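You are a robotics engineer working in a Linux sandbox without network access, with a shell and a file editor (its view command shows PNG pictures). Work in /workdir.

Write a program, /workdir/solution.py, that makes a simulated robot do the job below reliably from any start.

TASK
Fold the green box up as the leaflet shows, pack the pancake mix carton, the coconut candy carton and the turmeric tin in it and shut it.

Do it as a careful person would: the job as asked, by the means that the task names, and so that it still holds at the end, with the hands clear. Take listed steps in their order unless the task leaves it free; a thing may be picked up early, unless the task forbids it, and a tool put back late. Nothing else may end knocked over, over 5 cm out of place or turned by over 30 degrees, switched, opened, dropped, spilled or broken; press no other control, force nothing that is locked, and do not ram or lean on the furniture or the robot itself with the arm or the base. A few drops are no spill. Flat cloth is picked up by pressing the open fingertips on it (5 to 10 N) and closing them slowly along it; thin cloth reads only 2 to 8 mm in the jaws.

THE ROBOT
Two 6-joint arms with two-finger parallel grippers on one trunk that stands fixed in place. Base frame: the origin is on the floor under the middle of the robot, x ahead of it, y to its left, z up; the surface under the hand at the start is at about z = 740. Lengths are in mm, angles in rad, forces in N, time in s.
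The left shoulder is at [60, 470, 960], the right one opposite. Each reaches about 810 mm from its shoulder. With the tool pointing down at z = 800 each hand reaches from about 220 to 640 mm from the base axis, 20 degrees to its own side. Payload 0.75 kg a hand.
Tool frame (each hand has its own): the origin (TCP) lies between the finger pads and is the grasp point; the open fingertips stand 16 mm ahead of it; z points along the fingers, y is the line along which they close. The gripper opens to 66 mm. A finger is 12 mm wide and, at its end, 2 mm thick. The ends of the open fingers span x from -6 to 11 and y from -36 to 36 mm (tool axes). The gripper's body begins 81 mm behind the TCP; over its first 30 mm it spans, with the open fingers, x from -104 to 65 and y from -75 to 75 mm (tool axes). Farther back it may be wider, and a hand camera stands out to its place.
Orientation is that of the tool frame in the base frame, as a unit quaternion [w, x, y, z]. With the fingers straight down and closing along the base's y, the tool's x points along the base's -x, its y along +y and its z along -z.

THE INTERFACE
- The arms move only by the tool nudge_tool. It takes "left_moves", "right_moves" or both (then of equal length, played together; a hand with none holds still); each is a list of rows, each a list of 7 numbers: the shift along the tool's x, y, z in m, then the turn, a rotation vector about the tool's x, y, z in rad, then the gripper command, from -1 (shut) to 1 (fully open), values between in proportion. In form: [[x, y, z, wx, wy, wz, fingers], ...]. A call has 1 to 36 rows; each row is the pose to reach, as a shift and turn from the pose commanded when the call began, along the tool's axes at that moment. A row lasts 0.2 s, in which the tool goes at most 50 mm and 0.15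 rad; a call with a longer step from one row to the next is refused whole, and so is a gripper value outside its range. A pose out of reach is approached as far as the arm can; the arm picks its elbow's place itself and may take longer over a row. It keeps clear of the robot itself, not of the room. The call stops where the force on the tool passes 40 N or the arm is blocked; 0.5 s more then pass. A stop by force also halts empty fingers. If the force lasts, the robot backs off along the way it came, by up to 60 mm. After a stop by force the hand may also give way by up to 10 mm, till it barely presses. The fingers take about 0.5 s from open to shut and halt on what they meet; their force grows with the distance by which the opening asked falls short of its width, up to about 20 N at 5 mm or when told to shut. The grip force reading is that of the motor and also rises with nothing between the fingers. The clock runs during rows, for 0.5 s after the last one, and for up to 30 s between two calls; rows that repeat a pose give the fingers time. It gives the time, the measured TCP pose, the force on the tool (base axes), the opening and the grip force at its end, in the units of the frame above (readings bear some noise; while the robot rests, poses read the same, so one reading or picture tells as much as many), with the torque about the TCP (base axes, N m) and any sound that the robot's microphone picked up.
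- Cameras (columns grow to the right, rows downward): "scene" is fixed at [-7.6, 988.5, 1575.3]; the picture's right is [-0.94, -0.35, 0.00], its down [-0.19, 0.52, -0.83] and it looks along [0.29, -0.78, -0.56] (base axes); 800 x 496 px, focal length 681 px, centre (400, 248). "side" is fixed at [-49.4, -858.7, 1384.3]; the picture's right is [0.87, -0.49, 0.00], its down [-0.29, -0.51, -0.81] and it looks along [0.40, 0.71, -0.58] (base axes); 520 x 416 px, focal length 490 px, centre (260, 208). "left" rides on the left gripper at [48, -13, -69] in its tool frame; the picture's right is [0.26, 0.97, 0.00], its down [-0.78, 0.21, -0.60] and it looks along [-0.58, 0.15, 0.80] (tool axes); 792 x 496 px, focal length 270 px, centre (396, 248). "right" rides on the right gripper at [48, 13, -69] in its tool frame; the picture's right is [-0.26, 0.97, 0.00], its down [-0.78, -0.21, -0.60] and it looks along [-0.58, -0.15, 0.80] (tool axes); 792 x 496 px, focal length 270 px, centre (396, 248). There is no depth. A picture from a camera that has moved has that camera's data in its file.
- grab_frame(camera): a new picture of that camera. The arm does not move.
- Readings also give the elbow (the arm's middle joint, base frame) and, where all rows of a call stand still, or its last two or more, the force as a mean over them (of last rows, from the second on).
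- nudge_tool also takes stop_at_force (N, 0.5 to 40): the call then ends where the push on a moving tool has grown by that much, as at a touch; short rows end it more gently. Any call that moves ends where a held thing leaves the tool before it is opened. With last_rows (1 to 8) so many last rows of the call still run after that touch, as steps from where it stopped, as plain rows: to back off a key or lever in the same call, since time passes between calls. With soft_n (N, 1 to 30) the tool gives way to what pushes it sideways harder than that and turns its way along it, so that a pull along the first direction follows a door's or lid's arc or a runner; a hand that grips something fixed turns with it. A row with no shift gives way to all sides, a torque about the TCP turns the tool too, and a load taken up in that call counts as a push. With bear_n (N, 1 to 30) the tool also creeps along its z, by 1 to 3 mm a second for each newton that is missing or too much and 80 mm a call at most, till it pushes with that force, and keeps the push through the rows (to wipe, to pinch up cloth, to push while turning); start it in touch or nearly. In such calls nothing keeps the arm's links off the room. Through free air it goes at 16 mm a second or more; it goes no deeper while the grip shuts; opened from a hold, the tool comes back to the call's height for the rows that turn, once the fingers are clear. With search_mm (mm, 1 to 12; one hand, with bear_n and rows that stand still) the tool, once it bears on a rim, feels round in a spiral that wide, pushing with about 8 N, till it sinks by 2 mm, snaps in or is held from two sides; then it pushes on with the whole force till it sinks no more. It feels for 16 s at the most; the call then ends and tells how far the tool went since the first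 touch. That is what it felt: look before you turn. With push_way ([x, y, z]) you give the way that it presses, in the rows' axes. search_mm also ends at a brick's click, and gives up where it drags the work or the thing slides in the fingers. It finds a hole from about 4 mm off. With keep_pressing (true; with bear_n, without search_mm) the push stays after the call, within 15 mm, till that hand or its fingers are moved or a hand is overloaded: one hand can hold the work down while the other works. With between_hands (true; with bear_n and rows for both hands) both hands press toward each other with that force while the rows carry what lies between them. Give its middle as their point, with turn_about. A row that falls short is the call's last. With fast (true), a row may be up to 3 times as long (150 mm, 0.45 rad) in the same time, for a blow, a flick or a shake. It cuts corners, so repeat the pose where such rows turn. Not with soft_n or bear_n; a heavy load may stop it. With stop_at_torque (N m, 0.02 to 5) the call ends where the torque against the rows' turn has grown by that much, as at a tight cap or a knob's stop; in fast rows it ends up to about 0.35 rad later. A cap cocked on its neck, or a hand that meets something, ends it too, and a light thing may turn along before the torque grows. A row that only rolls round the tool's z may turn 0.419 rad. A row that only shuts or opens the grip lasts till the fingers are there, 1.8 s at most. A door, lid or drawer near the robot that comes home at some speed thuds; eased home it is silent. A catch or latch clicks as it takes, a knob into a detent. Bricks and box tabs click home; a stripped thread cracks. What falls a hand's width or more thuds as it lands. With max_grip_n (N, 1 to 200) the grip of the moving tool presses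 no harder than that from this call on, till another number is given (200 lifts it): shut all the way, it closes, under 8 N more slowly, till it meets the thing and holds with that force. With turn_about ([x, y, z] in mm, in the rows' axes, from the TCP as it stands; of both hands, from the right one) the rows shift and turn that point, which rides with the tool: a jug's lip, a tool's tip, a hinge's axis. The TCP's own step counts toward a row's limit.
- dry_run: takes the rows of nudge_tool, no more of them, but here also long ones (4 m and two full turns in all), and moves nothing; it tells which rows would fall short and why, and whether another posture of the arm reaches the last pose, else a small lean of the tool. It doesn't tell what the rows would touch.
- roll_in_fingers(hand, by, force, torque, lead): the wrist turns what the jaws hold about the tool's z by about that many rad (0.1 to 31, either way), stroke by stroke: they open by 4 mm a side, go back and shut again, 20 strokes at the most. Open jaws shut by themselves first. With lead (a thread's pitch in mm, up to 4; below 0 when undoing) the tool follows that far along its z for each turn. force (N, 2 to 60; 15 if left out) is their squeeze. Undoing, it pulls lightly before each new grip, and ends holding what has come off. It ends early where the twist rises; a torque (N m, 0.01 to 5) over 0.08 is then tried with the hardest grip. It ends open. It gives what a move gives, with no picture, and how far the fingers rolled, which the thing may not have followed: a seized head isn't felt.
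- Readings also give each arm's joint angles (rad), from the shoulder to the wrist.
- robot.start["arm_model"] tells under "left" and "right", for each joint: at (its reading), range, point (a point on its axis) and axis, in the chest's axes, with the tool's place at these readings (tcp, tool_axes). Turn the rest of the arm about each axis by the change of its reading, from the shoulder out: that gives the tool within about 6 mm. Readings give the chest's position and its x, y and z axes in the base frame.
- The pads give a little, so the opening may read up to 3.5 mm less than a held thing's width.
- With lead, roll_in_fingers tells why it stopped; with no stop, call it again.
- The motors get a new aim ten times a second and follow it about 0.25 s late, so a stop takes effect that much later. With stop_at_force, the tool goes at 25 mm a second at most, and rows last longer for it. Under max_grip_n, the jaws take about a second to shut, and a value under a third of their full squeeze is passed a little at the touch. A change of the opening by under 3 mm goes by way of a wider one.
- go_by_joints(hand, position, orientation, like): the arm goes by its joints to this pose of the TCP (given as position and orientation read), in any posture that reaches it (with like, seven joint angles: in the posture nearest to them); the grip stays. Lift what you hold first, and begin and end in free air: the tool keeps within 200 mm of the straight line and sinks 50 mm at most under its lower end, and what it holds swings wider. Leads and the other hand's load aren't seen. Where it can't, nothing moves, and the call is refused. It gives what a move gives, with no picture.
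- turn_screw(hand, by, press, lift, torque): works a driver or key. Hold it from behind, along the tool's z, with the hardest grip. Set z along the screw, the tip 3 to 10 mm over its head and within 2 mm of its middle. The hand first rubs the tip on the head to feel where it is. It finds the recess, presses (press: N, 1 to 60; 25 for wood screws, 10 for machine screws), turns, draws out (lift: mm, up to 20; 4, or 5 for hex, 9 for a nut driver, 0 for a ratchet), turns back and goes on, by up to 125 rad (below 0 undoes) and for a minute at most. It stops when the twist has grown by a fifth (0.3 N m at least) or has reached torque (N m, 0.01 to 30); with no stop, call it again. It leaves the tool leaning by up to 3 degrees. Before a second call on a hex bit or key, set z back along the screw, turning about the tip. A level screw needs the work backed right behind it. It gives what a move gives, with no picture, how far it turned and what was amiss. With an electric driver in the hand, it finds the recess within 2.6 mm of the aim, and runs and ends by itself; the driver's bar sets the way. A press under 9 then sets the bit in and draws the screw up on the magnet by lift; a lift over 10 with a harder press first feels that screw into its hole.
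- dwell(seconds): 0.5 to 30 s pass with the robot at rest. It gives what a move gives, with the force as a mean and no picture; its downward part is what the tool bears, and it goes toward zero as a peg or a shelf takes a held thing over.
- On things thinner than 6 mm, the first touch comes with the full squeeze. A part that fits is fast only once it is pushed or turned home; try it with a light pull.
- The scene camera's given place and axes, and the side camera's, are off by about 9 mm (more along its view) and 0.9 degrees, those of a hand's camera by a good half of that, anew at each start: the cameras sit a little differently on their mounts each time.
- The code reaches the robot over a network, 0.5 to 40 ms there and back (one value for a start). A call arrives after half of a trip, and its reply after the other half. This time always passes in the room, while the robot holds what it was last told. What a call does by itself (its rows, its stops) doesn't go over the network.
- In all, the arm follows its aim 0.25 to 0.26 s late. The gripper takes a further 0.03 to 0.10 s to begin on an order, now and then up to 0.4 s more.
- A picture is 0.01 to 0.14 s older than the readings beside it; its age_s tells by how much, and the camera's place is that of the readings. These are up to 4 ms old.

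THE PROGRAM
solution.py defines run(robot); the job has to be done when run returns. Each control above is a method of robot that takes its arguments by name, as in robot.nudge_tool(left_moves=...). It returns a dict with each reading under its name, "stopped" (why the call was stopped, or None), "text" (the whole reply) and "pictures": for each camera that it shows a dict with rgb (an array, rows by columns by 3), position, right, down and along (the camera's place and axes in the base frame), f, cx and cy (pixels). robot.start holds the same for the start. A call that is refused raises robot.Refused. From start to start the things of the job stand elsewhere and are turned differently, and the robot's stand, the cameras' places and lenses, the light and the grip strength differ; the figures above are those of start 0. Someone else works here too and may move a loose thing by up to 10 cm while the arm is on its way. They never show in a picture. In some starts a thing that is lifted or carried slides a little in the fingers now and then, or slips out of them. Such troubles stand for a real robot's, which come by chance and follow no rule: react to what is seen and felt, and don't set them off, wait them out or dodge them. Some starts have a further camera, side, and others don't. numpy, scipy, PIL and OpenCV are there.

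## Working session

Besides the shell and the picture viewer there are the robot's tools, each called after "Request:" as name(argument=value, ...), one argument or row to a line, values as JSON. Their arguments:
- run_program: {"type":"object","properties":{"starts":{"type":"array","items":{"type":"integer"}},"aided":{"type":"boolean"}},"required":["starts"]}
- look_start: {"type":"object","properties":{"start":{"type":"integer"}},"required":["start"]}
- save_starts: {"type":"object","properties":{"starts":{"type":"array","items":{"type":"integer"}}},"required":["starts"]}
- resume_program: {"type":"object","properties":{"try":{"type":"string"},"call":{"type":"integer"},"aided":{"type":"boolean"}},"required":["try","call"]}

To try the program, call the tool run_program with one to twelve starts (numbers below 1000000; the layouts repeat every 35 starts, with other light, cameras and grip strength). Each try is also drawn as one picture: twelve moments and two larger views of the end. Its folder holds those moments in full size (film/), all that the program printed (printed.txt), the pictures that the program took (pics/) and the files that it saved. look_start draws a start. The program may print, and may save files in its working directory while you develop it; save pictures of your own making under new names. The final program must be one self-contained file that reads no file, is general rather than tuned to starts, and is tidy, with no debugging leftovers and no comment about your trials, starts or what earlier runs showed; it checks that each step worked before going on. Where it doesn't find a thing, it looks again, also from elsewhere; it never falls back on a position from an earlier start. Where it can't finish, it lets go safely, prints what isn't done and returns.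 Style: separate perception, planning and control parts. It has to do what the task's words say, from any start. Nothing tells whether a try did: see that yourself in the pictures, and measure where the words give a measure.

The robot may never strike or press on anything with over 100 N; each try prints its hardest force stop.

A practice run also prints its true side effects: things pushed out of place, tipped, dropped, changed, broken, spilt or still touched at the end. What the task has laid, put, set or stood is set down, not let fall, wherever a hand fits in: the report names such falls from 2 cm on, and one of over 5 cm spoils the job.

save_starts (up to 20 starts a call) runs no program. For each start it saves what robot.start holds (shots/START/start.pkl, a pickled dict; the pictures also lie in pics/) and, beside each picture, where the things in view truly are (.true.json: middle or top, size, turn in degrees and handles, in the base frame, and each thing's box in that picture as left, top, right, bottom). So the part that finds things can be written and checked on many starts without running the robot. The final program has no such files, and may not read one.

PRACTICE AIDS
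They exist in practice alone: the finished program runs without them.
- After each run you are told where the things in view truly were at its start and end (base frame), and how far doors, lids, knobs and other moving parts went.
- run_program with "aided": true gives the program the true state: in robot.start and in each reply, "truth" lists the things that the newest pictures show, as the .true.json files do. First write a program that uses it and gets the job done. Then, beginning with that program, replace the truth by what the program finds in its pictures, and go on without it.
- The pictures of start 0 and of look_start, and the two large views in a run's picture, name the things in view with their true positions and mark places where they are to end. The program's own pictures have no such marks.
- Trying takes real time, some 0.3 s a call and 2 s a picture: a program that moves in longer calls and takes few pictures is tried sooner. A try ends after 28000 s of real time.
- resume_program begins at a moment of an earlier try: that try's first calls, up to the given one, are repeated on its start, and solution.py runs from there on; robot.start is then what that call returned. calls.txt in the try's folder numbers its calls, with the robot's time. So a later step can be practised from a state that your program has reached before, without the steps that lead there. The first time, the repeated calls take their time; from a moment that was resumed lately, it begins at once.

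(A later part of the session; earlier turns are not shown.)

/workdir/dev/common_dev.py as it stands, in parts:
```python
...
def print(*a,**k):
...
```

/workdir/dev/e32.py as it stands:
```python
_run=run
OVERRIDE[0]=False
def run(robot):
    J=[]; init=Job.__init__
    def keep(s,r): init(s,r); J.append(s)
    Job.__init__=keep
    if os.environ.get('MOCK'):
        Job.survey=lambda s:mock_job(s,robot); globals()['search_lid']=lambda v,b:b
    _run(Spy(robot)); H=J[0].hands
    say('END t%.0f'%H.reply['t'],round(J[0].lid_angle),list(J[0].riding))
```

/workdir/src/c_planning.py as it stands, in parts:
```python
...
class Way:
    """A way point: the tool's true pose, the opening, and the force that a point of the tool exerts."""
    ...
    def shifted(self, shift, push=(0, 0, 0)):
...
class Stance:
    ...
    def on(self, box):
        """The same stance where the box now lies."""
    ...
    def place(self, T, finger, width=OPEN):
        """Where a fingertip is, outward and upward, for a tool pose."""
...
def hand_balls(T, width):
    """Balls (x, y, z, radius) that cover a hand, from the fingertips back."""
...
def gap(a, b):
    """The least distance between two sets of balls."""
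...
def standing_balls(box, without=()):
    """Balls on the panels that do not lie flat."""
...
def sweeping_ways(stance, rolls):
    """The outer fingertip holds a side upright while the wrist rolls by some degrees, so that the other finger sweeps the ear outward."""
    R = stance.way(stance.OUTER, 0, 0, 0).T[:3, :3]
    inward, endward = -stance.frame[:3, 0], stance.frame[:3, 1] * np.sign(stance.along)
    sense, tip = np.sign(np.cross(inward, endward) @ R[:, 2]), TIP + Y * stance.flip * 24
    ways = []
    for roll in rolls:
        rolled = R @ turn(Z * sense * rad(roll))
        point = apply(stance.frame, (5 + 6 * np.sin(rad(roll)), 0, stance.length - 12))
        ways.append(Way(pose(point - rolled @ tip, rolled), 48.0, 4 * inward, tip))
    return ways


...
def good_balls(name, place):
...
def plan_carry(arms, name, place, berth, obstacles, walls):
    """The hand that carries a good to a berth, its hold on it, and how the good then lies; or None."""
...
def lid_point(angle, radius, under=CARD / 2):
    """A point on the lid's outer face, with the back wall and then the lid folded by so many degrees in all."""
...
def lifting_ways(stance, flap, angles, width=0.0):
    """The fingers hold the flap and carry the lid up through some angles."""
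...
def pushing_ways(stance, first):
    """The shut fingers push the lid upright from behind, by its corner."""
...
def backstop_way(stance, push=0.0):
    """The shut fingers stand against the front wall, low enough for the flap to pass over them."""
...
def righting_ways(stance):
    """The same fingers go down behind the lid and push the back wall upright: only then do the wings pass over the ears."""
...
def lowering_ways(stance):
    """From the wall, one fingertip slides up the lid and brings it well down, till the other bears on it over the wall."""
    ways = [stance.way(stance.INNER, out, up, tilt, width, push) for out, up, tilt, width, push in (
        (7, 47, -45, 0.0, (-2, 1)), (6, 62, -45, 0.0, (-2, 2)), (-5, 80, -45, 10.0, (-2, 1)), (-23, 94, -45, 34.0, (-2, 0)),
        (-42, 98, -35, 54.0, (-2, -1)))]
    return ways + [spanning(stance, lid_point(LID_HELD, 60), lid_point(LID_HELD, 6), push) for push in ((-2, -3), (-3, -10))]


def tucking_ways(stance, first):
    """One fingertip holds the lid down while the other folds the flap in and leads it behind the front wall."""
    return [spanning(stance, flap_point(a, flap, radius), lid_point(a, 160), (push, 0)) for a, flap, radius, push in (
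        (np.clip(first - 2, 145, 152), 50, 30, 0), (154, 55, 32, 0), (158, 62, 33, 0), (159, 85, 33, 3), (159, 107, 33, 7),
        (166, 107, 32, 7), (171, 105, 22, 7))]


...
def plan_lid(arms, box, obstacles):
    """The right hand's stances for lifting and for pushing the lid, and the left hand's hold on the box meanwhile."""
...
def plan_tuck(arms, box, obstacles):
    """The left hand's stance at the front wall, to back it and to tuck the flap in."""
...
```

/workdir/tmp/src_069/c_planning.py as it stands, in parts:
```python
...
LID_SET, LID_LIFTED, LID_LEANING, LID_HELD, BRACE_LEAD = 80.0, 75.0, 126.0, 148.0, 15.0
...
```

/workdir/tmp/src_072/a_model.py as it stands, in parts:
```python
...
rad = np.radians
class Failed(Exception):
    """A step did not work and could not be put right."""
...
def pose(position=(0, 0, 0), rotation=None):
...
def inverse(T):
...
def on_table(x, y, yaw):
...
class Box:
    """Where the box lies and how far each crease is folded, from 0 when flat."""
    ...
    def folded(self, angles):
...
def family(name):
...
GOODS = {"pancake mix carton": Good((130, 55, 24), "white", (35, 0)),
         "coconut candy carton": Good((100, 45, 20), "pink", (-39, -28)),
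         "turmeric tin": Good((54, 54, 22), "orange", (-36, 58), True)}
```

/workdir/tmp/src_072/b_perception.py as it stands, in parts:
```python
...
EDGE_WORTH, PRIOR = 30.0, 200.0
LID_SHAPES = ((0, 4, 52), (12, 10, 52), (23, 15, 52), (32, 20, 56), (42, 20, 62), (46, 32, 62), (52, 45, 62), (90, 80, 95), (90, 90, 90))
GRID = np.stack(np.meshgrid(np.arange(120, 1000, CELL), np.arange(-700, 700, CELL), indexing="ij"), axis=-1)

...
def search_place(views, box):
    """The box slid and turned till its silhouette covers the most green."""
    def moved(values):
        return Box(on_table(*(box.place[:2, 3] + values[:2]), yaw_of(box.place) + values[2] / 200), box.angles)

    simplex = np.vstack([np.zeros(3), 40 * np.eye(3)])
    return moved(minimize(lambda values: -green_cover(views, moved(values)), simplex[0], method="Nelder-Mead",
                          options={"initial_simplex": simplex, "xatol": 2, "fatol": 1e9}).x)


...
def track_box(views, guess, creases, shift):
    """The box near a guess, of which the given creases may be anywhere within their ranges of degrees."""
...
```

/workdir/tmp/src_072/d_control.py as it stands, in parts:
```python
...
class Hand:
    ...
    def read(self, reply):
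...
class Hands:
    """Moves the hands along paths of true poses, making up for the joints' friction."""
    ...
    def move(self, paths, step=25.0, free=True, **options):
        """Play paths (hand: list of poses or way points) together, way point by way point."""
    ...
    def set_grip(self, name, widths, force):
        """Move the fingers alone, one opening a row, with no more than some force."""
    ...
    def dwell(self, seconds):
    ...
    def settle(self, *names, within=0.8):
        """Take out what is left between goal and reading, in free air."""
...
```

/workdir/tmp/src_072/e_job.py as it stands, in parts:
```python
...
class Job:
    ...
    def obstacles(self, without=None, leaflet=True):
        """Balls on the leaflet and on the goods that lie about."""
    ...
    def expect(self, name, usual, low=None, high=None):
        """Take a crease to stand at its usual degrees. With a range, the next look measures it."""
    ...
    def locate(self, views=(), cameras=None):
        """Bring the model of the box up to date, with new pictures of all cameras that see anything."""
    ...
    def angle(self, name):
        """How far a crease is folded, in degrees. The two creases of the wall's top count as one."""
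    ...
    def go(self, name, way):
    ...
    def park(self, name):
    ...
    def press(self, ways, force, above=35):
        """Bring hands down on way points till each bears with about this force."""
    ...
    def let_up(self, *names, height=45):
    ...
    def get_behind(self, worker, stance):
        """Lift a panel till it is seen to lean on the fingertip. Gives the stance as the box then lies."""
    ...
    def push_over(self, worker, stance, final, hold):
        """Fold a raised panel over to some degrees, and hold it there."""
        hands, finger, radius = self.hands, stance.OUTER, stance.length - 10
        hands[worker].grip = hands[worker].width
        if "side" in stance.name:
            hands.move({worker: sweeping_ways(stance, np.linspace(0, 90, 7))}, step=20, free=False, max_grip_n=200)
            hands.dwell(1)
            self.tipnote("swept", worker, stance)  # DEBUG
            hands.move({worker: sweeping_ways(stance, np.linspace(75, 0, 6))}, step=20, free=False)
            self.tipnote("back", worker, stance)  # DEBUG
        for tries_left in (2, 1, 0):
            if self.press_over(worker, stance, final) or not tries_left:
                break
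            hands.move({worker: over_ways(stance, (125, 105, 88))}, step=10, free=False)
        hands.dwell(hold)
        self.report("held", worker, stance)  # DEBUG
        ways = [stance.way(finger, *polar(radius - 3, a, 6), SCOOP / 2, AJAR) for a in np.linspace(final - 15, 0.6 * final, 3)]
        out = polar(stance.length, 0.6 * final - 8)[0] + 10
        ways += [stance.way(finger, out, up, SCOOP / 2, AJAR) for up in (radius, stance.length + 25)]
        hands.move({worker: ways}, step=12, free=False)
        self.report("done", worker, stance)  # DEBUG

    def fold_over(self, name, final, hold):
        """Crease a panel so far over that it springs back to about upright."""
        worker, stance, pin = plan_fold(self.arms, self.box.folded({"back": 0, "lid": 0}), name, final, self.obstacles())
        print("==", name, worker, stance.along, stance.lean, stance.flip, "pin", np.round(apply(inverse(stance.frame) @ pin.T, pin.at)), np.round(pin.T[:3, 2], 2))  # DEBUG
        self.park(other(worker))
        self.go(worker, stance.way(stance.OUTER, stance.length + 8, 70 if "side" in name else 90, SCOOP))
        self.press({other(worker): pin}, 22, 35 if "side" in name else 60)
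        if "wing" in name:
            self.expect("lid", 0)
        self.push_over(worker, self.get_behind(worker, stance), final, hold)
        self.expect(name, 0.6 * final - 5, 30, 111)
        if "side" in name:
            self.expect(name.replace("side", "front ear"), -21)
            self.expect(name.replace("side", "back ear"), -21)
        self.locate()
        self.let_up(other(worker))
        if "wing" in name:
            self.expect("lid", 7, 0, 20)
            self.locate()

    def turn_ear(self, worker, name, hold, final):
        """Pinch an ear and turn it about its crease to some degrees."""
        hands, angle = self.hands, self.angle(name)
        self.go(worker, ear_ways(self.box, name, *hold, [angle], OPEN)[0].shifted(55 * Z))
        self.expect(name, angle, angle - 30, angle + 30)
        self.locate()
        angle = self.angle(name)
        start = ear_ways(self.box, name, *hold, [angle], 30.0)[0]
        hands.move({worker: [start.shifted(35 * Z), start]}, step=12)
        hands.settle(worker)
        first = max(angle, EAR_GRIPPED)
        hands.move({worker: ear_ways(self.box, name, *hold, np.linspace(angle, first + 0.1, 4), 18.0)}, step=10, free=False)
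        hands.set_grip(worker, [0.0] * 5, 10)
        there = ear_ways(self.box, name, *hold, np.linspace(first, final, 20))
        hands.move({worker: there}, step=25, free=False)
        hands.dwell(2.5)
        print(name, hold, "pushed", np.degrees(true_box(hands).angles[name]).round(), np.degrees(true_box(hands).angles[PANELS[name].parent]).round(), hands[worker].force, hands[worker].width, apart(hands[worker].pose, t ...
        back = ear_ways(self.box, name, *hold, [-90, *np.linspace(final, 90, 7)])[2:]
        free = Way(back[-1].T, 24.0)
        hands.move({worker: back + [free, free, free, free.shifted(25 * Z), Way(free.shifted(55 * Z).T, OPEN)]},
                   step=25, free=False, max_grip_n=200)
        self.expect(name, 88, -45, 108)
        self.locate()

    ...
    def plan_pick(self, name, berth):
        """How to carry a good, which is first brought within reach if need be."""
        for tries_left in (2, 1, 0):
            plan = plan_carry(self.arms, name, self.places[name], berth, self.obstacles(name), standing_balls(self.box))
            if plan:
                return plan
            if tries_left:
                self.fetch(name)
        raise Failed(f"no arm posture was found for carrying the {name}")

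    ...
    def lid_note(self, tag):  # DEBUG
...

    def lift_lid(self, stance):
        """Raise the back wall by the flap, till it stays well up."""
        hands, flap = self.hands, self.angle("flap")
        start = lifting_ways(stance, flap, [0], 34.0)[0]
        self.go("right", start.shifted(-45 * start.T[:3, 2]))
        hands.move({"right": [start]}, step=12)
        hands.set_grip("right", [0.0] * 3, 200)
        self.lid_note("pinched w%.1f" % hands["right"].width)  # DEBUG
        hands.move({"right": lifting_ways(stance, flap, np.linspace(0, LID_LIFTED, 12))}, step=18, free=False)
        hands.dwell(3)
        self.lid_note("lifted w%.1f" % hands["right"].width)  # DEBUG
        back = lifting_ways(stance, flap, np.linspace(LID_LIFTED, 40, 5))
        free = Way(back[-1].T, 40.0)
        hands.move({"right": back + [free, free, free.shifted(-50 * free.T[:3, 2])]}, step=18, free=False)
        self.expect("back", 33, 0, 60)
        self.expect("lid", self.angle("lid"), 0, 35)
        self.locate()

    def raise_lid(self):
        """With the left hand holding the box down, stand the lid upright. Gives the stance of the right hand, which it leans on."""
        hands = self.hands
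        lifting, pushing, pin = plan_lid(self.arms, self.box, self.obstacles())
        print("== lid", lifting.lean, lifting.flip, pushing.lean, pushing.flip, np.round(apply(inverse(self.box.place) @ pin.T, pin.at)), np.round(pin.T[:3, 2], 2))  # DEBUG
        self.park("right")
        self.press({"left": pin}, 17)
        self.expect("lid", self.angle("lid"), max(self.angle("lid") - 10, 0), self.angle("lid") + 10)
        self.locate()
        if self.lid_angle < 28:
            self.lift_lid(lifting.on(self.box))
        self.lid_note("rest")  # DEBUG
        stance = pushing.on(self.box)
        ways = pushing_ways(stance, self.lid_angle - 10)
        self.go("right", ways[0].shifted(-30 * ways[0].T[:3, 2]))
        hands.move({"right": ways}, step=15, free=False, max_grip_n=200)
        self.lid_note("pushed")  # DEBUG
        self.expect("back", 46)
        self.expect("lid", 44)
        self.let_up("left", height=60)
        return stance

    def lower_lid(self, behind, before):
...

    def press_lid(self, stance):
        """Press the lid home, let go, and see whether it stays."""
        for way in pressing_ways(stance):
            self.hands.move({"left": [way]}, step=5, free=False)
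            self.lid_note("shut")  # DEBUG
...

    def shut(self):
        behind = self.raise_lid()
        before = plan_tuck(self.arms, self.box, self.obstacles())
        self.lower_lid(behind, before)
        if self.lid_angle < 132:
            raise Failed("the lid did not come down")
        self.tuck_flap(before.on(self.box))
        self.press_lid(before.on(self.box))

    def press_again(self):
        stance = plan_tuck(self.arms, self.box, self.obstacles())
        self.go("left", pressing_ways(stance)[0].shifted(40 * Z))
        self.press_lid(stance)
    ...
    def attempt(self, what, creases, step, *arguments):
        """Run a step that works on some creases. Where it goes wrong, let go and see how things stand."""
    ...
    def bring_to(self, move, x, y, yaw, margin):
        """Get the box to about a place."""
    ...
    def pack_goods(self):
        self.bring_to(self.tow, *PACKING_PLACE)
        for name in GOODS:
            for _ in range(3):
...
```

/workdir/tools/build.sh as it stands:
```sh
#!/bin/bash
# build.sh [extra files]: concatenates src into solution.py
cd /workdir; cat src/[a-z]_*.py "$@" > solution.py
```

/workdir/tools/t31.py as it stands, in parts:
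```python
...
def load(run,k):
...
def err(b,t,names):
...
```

```bash
cd /workdir; python3 - <<'E'
import re
def sub(f,a,b,n=1):
    s=open(f).read(); assert s.count(a)>=1,(f,a); open(f,'w').write(s.replace(a,b,n))
A,B,C,E='src/a_model.py','src/b_perception.py','src/c_planning.py','src/e_job.py'
sub(A,'(-39, -28)','(-39, -24)'); sub(A,'(-36, 58)','(-32, 61)')
sub(B,'(52, 45, 62), (90, 80, 95), (90, 90, 90))','(52, 45, 62),\n              (70, 45, 55), (84, 58, 40), (90, 80, 95), (90, 90, 90))')
sub(B,'''method="Nelder-Mead",
                          options={"initial_simplex": simplex, "xatol": 2, "fatol": 1e9}).x)''','''method="Nelder-Mead",
                          bounds=[(-250, 250), (-250, 250), (-130, 130)], options={"initial_simplex": simplex, "xatol": 2, "fatol": 1e9}).x)''')
sub(C,'0, stance.length - 12))','0, stance.length - 17))')
sub(C,'''lid_point(LID_HELD, 6), push) for push in ((-2, -3), (-3, -10))]''','''lid_point(LID_HELD, 4), push) for push in ((-2, -3), (-2, -7))]''')
sub(C,'''def tucking_ways(stance, first):''','''def tucking_ways(stance, first, rest=50):''')
sub(C,'''(np.clip(first - 2, 145, 152), 50, 30, 0), (154, 55, 32, 0)''','''(np.clip(first - 2, 145, 152), min(rest + 5, 50), 30, 0), (154, 55, 32, 0)''')
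sub(E,'''        self.push_over(worker, self.get_behind(worker, stance), final, hold)
        self.expect(name, 0.6 * final - 5, 30, 111)
        if "side" in name:
            self.expect(name.replace("side", "front ear"), -21)
            self.expect(name.replace("side", "back ear"), -21)
''','''        force = self.push_over(worker, self.get_behind(worker, stance), final, hold)
        slipped = "side" in name and force < 6
        self.expect(name, 42 if slipped else 0.6 * final - 5, 15 if slipped else 30, 111)
        for ear in family(name)[1:]:
            self.expect(ear, *((5, -36, 45) if slipped else (-24,)))
''')
sub(E,'''"""Fold a raised panel over to some degrees, and hold it there."""''','''"""Fold a raised panel over to some degrees, and hold it there. Gives the force with which it resisted."""''')
sub(E,'''        hands.dwell(hold)
''','''        hands.dwell(hold)
        force = np.linalg.norm(hands[worker].force)
''')
sub(E,'''        self.report("done", worker, stance)  # DEBUG
''','''        self.report("done", worker, stance)  # DEBUG
        return force
''')
sub(E,'self.expect(name, angle, angle - 30, angle + 30)','self.expect(name, angle, angle - 12, angle + 12)')
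sub(E,'''            plan = plan_carry(self.arms, name, self.places[name], berth, self.obstacles(name), standing_balls(self.box))''','''            inside = np.vstack([standing_balls(self.box)] + [good_balls(n, self.places[n]) for n in self.riding])
            plan = plan_carry(self.arms, name, self.places[name], berth, self.obstacles(name), inside)''')
s=open(E).read()
i=s.index('    def lift_lid('); j=s.index('    def press_lid(')
s=s[:i]+'''    def lift_lid(self, stance):
        """Raise the back wall by the flap, till it stays well up."""
        hands, flap, first = self.hands, self.angle("flap"), max(self.lid_angle - 6, 0)
        start = lifting_ways(stance, flap, [first], 34.0)[0]
        self.go("right", start.shifted(-45 * start.T[:3, 2]))
        hands.move({"right": [start]}, step=12)
        hands.set_grip("right", [0.0] * 3, 200)
        self.lid_note("pinched w%.1f" % hands["right"].width)  # DEBUG
        if hands["right"].width < 0.6:
            raise Failed("the fingers missed the flap")
        hands.move({"right": lifting_ways(stance, flap, np.linspace(first, LID_LIFTED, 12))}, step=18, free=False)
        hands.dwell(3)
        self.lid_note("lifted w%.1f" % hands["right"].width)  # DEBUG
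        back = lifting_ways(stance, flap, np.linspace(LID_LIFTED, 40, 5))
        free = Way(back[-1].T, 40.0)
        hands.move({"right": back + [free, free, free.shifted(-50 * free.T[:3, 2])]}, step=18, free=False)
        self.expect("flap", min(flap - 6, 55))
        self.expect("lid", 15)
        self.expect("back", 21, 0, 45)
        self.locate()

    def raise_lid(self, lifting, pushing, pin):
        """With the left hand holding the box down, stand the lid upright, so that it leans on the right hand."""
        self.park("right")
        self.press({"left": pin}, 17)
        self.expect("lid", self.angle("lid"), max(self.angle("lid") - 10, 0), self.angle("lid") + 10)
        self.locate()
        if self.lid_angle < 26:
            self.lift_lid(lifting.on(self.box))
        self.lid_note("rest")  # DEBUG
        if self.lid_angle < 24:
            raise Failed("the lid did not stay up")
        ways = pushing_ways(pushing.on(self.box), self.lid_angle - 10)
        self.go("right", ways[0].shifted(50 * self.box.place[:3, 1] + 10 * Z))
        self.hands.move({"right": ways}, step=15, free=False, max_grip_n=200)
        self.lid_note("pushed")  # DEBUG
        self.expect("back", 46)
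        self.expect("lid", 44)
        self.let_up("left", height=60)

    def lower_lid(self, behind, before):
        """With the left hand backing the box, right the back wall and bring the lid well down. The right hand stays on it."""
        hands, away = self.hands, -self.box.place[:3, 1]

        def push(ways):
            for way in ways:
                hands.move({"right": [way], "left": [backstop_way(before, way.push @ away)]}, step=8, free=False)
                self.lid_note("righting")  # DEBUG

        self.go("left", backstop_way(before).shifted(30 * away + 10 * Z))
        hands.move({"left": [backstop_way(before).shifted(6 * away)]}, step=8, max_grip_n=200)
        hands.settle("left")
        self.lid_note("backstop")  # DEBUG
        push(righting_ways(behind))
        if behind.place(hands["right"].pose, behind.INNER)[0] < -5 and hands["right"].force @ away > -4.5:
            raise Failed("the back wall is not before the fingers")
        push(lowering_ways(behind))
        hands.dwell(2)
        hands.move({"left": [backstop_way(before).shifted(out * away) for out in (6, 60)]}, step=8, free=False)
        self.lid_note("left")  # DEBUG
        self.expect("back", 88)
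        for tries_left in (2, 1, 0):
            self.expect("lid", LID_HELD - 88, 40, 88)
            self.expect("flap", min(self.angle("flap"), 50), 0, 72)
            self.locate()
            if self.lid_angle < LID_HELD + 9 or not tries_left:
                break
            behind = behind.on(Box(pose(-3 * away) @ behind.box.place, self.box.angles))
            hands.move({"right": lowering_ways(behind)[-3:]}, step=5, free=False)
            self.lid_note("eased")  # DEBUG
        if abs(self.lid_angle - LID_HELD + 2) > 16:
            raise Failed("the lid does not stand as the flap needs it")

    def tuck_flap(self, stance):
        """Fold the flap in and lead it behind the front wall."""
        ways = tucking_ways(stance, self.lid_angle, self.angle("flap"))
        self.go("left", ways[0].shifted(-25 * ways[0].T[:3, 2]))
        for way in ways:
            self.hands.move({"left": [way]}, step=5, free=False, max_grip_n=200)
            self.lid_note("tuck")  # DEBUG

'''+s[j:]
i=s.index('    def shut(self'); j=s.index('    def press_again(')
s=s[:i]+'''    def shut(self):
        lifting, pushing, pin = plan_lid(self.arms, self.box, self.obstacles())
        if self.lid_angle < LID_LEANING:
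            self.raise_lid(lifting, pushing, pin)
        else:
            self.go("right", righting_ways(pushing)[0].shifted(20 * Z))
        before = plan_tuck(self.arms, self.box, self.obstacles())
        self.lower_lid(pushing.on(self.box), before)
        self.tuck_flap(before.on(self.box))
        self.press_lid(before.on(self.box))

'''+s[j:]
s=s.replace('''                self.bring_to(self.tow, *PACKING_PLACE)
                self.attempt("shutting''','''                if self.lid_angle < LID_LEANING:
                    self.bring_to(self.tow, *PACKING_PLACE)
                self.attempt("shutting''')
open(E,'w').write(s)
E
sed -n 1,83p src/c_planning.py; for s in 46 69 65 56; do grep -A1 "^end" runs/072_start$s/log.txt | cut -c1-60; grep SEE runs/072_start$s/log.txt | tail -1; done
```

```text
# =====================================================================================
# PLANNING
# =====================================================================================

OPEN, AJAR = 66.0, 24.0
SCOOP, RAMP = -11.0, -32.0
EAR_GRIPPED, EAR_LEVER, EAR_FOLDED, PRECREASED = -12.0, 28.0, 80.0, 22.0
LEVER_STEPS = ((0.5, 1.5), (1.5, 4), (3, 8), (5, 14), (7, 22), (10, 32), (13, 42), (18, 49), (24, 52), (30, 52), (36, 52))
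LID_SET, LID_LIFTED, LID_HELD = 80.0, 73.0, 151.0
LID_CREASES, PACKING_PLACE = ("back", "lid"), (385, 34, 180, 12)
PLATFORM_X, PLATFORM_Z = 173.0, 837.0
ROW_TURNS = np.array([0.07, 0.07, 0.08, 0.12, 0.12, 0.13])


class Way:
    """A way point: the tool's true pose, the opening, and the force that a point of the tool exerts."""

    def __init__(self, T, grip=None, push=(0, 0, 0), at=TIP):
        self.T, self.grip, self.push, self.at = T, grip, np.array(push, float), np.array(at, float)

    def shifted(self, shift, push=(0, 0, 0)):
        return Way(pose(shift) @ self.T, self.grip, push, self.at)


class Stance:
    """A hand that works in the plane across a crease, with its fingers closing in that plane.

    Places are given outward from the crease and upward. A tilt turns the hand in the sense of the
    fold; the lean along the crease and the side that the camera is on stay fixed.
    """

    INNER, MIDDLE, OUTER = -1, 0, 1

    def __init__(self, box, name, along, lean, flip):
        panel = PANELS[name]
        axes = np.array([panel.outward, -panel.axis, Z]).T
        self.frame = box.frames()[panel.parent] @ pose(panel.pivot - along * panel.axis, axes)
        self.name, self.along, self.lean, self.flip = name, along, lean, flip
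        rim = np.vstack([PANELS[n].edge_points for n in family(name)]) - panel.pivot
        self.length = (rim @ panel.outward)[np.abs(rim @ panel.axis + along) < 4].max()
        self.rotation = turn(X * rad(lean)) @ np.array([flip * Y, flip * X, -Z]).T
        self.corner = TIP[0] - TIP_HALF * np.sign(np.round(self.rotation[2, 0], 2))

    def on(self, box):
        """The same stance where the box now lies."""
        return Stance(box, self.name, self.along, self.lean, self.flip)

    @property
    def ear(self):
        """The nearer ear of the side that is worked on."""
        return self.name.replace("side", "back ear" if self.along * PANELS[self.name].axis[1] < 0 else "front ear")

    def edge(self, degrees):
        """Where the underside of the panel's free edge is."""
        return polar(self.length, degrees, CARD / 2)

    def tip(self, finger, width):
        return np.array([self.corner, self.flip * finger * width / 2, 16.0])

    def way(self, finger, out, up, tilt, width=OPEN, push=(0, 0)):
        R, tip = turn(-Y * rad(tilt)) @ self.rotation, self.tip(finger, width)
        return Way(self.frame @ pose((out, 0, up) - R @ tip, R), width, self.frame[:3, [0, 2]] @ push, tip)

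    def place(self, T, finger, width=OPEN):
        """Where a fingertip is, outward and upward, for a tool pose."""
        return apply(inverse(self.frame) @ T, self.tip(finger, width))[[0, 2]]

    def across(self, force):
        return force @ self.frame[:3, [0, 2]]


def polar(radius, degrees, under=0.0):
    """A point of a panel folded by so many degrees, this far under its middle plane."""
    a = rad(degrees)
    return np.array([radius * np.cos(a) + under * np.sin(a), radius * np.sin(a) - under * np.cos(a)])


FINGER_BALLS = np.array([(4, 2, 11, 5), (3.5, 5, 0, 9), (4, 9, -15, 14), (-6, 13, -32, 15), (12, 13, -32, 15),
                         (-12, 14, -54, 17), (17, 14, -54, 17)], float)
BODY_BALLS = np.array([(0, y, -89, 24) for y in (-55, -27, 0, 27, 55)] + [
    (48, -13, -80, 20), (48, 13, -80, 20), (-80, 0, -105, 31), (-45, 0, -118, 27),
    (0, 0, -125, 42), (0, 0, -165, 40), (0, 0, -200, 44)], float)
end [89, 93, 87, 95, 98] [402.  37.] 179 {'left': [[-233.0, 
  misfit 0.009
  SEE k64  [-1.9  0.4] 0.4 back 89:+2 lid 93:-4
end [88, 94, 86, 97, 102] [384.  36.] 177 {'left': [[-233.0,
  misfit 0.086
  SEE k63  [-0.6 -0.6] -0.0 back 88:+1 lid 94:-3
end [89, 93, 87, 95, 102] [384.  30.] 178 {'left': [[-230.0,
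  misfit 0.052
  SEE k64  [-1.4  0.4] 0.3 back 89:+0 lid 93:-3 ~fw 102:+10
end [88, 94, 86, 98, 102] [387.  31.] 178 {'left': [[-232.0,
  misfit 0.009
  SEE k62  [0.3 0.1] 0.5 back 88:+1 lid 94:-5
```

```bash
cd /workdir; python3 - <<'E'
def sub(f,a,b,n=1):
    s=open(f).read(); assert s.count(a)>=1,(f,a); open(f,'w').write(s.replace(a,b,n))
A,B,C,E='src/a_model.py','src/b_perception.py','src/c_planning.py','src/e_job.py'
sub(C,'LID_SET, LID_LIFTED, LID_HELD = 80.0, 73.0, 151.0','LID_SET, LID_LIFTED, LID_LEANING, LID_HELD = 80.0, 73.0, 105.0, 151.0')
sub(E,'''        for tries_left in (2, 1, 0):
            self.expect("lid", LID_HELD - 88''','''        for outward in (3, 6, 0):
            self.expect("lid", LID_HELD - 88''')
sub(E,'''LID_HELD + 9 or not tries_left:
                break
            behind = behind.on(Box(pose(-3 * away) @ behind.box.place, self.box.angles))
            hands.move({"right": lowering_ways(behind)[-3:]}, step=5, free=False)''','''LID_HELD + 9 or not outward:
                break
            hands.move({"right": [way.shifted(-outward * away, way.push) for way in lowering_ways(behind)[-3:]]}, step=5, free=False)''')
E
tools/build.sh dev/common_dev.py dev/e32.py; cat > tools/t43.py <<'E'
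import sys; sys.path.insert(0,'/workdir/tools')
from t31 import *
def t(a,exp):
    views,e,tr=load(*a.split(':'))
    g=S.Box(*e['guess']).folded({n:S.rad(v[0]) for n,v in exp.items()}); loose={n:v[1:] for n,v in exp.items() if len(v)>1}
    t0=time.time(); b=S.track_box(views,g,loose,4 if e['pins'] else 9)
    print(a,err(b,tr,exp),'%.1fs'%(time.time()-t0),flush=True)
for a in ('46:62','69:61','65:62','56:60','41:62','67:64','67:68'): t('072_start'+a,{'back':(21,0,45),'lid':(15,),'flap':(52,)})
for k in (21,25): t('072_start37:%d'%k,{'near back ear':(-24,-36,-12)})
for k in (14,16): t('072_start44:%d'%k,{'near side':(42,15,111),'near front ear':(5,-36,45),'near back ear':(5,-36,45)})
for a in ('46:63','69:62','65:63','56:61','41:63','67:69'): t('072_start'+a,{'lid':(63,40,88),'flap':(50,0,72)})
E
python3 tools/t43.py
```

```text
072_start46:62 [-1.  -0.2] 0.3 back 21:-0 lid 15:+0 flap 48:+4 0.6s
072_start69:61 [-1.  -0.8] -0.6 back 21:-1 lid 15:+0 flap 48:+4 0.5s
072_start65:62 [-2.  -0.5] 0.3 back 20:-0 lid 23:-8 flap 59:-7 0.6s
072_start56:60 [0.7 1.5] -0.2 back 20:-0 lid 15:+0 flap 48:+4 0.5s
072_start41:62 [-1.  -1.1] 0.4 back 22:-1 lid 14:+1 flap 48:+4 0.5s
072_start67:64 [-1.8  0.1] -0.3 back 20:-0 lid 15:+0 flap 48:+4 0.6s
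072_start67:68 [-1.4 -0.3] 0.5 back 15:-1 lid 14:+1 flap 62:-10 0.5s
072_start37:21 [1.3 2.7] -0.1 near back ear -29:+2 0.2s
072_start37:25 [1.1 2.8] 0.5 near back ear -30:-2 0.2s
072_start44:14 [ 0.3 -0.4] -0.9 near side 44:+4 near front ear 9:-4 near back ear 0:+2 1.3s
072_start44:16 [-0.3 -0.3] -0.7 near side 43:+3 near front ear 10:-3 near back ear 0:+4 1.3s
072_start46:63 [-0.  -1.5] 0.8 lid 61:+2 flap 49:+3 1.8s
072_start69:62 [-0.6 -0.5] 0.0 lid 61:+3 flap 49:-2 1.8s
072_start65:63 [-0.7 -0.8] 0.5 lid 61:+3 flap 59:-2 1.8s
072_start56:61 [ 0.6 -2.4] -0.5 lid 66:+2 flap 49:-0 1.7s
072_start41:63 [-1.  -0.6] 0.2 lid 77:+3 flap 49:+2 1.7s
072_start67:69 [-1.2 -2.2] 0.4 lid 61:+3 flap 61:+9 1.8s
```

```bash
cd /workdir/tmp; for k in 0 3 5 9 12 17 22 28 31 33; do echo $k; done | xargs -P2 -I{} sh -c 'echo {} $(LAYOUT={} START={} N=900 python3 ../tools/mock.py 2>&1 | grep -E "Trouble|Stopped|Error|END|plan carrying the tur" | cut -c1-110 | head -5)'; sed -n 180,200p ../dev/common_dev.py
```

```text
0 plan carrying the turmeric tin 0.0 Stopped, since folding the far side did not work. Not done: folding the tray, creasing the lid, packing the go END t0 0 []
3 plan carrying the turmeric tin 0.0 Stopped, since folding the far side did not work. Not done: folding the tray, creasing the lid, packing the go END t0 0 []
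9 plan carrying the turmeric tin 0.0 Stopped, since folding the far side did not work. Not done: folding the tray, creasing the lid, packing the go END t0 0 []
5 Stopped, since folding the far side did not work. Not done: folding the tray, creasing the lid, packing the go END t0 0 []
12 Stopped, since folding the far side did not work. Not done: folding the tray, creasing the lid, packing the go END t0 0 []
17 plan carrying the turmeric tin 0.0 Stopped, since folding the far side did not work. Not done: folding the tray, creasing the lid, packing the go END t0 0 []
22 Stopped, since folding the far side did not work. Not done: folding the tray, creasing the lid, packing the go END t0 0 []
28 Stopped, since folding the far side did not work. Not done: folding the tray, creasing the lid, packing the go END t0 0 []
31 Stopped, since folding the far side did not work. Not done: folding the tray, creasing the lid, packing the go END t0 0 []
33 Stopped, since folding the far side did not work. Not done: folding the tray, creasing the lid, packing the go END t0 0 []
    Job.look_for=fetched
```

```bash
cd /workdir; cat >> dev/common_dev.py <<'E'
    _po=Job.push_over; Job.push_over=lambda s,*a:(_po(s,*a),20)[1]
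    _take=Hands.take
    def take(s,r):
        _take(s,r); s['right'].width=max(s['right'].width,2); s['right'].force=s['right'].force+(0,-6,0)
    Hands.take=take
E
tools/build.sh dev/common_dev.py dev/e32.py; cd tmp; for k in 0 3 5 9 12 17 22 28 31 33; do echo $k; done | xargs -P2 -I{} sh -c 'echo {} $(LAYOUT={} START={} N=900 python3 ../tools/mock.py 2>&1 | grep -E "Trouble|Stopped|Error|END|plan carrying the tur" | cut -c1-110 | head -5)'
```

```text
3 plan carrying the turmeric tin 0.0 plan carrying the turmeric tin 2.7 END t0 178 ['pancake mix carton', 'coconut candy carton', 'turmeric tin']
0 plan carrying the turmeric tin 0.0 plan carrying the turmeric tin 2.7 END t0 178 ['pancake mix carton', 'coconut candy carton', 'turmeric tin']
5 plan carrying the turmeric tin 2.7 END t0 178 ['pancake mix carton', 'coconut candy carton', 'turmeric tin']
9 plan carrying the turmeric tin 0.0 plan carrying the turmeric tin 2.7 END t0 178 ['pancake mix carton', 'coconut candy carton', 'turmeric tin']
12 plan carrying the turmeric tin 2.8 END t0 178 ['pancake mix carton', 'coconut candy carton', 'turmeric tin']
17 plan carrying the turmeric tin 0.0 plan carrying the turmeric tin 2.7 END t0 178 ['pancake mix carton', 'coconut candy carton', 'turmeric tin']
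22 plan carrying the turmeric tin 2.8 END t0 178 ['pancake mix carton', 'coconut candy carton', 'turmeric tin']
28 plan carrying the turmeric tin 2.8 END t0 178 ['pancake mix carton', 'coconut candy carton', 'turmeric tin']
31 plan carrying the turmeric tin 2.7 END t0 178 ['pancake mix carton', 'coconut candy carton', 'turmeric tin']
33 plan carrying the turmeric tin 2.7 END t0 178 ['pancake mix carton', 'coconut candy carton', 'turmeric tin']
```

```bash
cd /workdir; cat > tools/t44.py <<'E'
import sys,os,pickle; sys.path[:0]=['/workdir','/workdir/tools']; os.environ['MOCK']='1'
import numpy as np, solution as S, glob
st=pickle.load(open(glob.glob('/workdir/shots/0/start.pkl')[0],'rb'))
class R: start=st
H=S.Hands(R); arms={h:H[h].arm for h in S.HANDS}
box=S.Box(S.on_table(388,34,np.pi)).folded({n:S.rad(99 if 'wing' in n else 90) for n in S.PANELS if n not in('floor','back','lid','flap')})
goods=[S.good_balls(n,box.place@S.GOODS[n].berth) for n in list(S.GOODS)[:2]]
for p in ((480,420),(450,-440),(300,480)):
    w,hold,end=S.plan_carry(arms,'turmeric tin',S.on_table(*p,0),box.place@S.GOODS['turmeric tin'].berth,np.zeros((0,4)),np.vstack([S.standing_balls(box)]+goods))
    T=end@hold; b=S.hand_balls(T,61); L=S.inverse(box.place)@T
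    print(w,'close',np.round(L[:3,1],2),'z',np.round(L[:3,2],2),[round(S.gap(b,g),1) for g in goods],round(S.gap(b,S.standing_balls(box)),1))
E
python3 tools/t44.py
```

```text
  plan carrying the turmeric tin 2.8
left close [ 1. -0.  0.] z [ 0.    0.41 -0.91] [np.float64(-6.6), np.float64(17.1)] -0.9
  plan carrying the turmeric tin 0.7
right close [-1.  0.  0.] z [-0.   -0.21 -0.98] [np.float64(-3.9), np.float64(28.8)] -3.8
  plan carrying the turmeric tin 2.8
left close [ 1. -0.  0.] z [ 0.    0.41 -0.91] [np.float64(-6.6), np.float64(17.1)] -0.9
```

```bash
cd /workdir; sed -i 's/(-32, 61)/(-35, 60)/' src/a_model.py; tools/build.sh dev/common_dev.py dev/e32.py; python3 tools/t44.py; rm -rf tmp/src_073; cp -r src tmp/src_073; df -h /workdir | tail -1
```

```text
  plan carrying the turmeric tin 2.1
left close [ 1. -0.  0.] z [ 0.    0.41 -0.91] [np.float64(-3.9), np.float64(17.9)] -3.7
  plan carrying the turmeric tin 0.7
right close [ 1. -0.  0.] z [-0.   -0.21 -0.98] [np.float64(-2.3), np.float64(28.7)] -3.8
  plan carrying the turmeric tin 2.1
left close [ 1. -0.  0.] z [ 0.    0.41 -0.91] [np.float64(-3.9), np.float64(17.9)] -3.7
/dev/vda        252G  6.4G   75G   8% /
```

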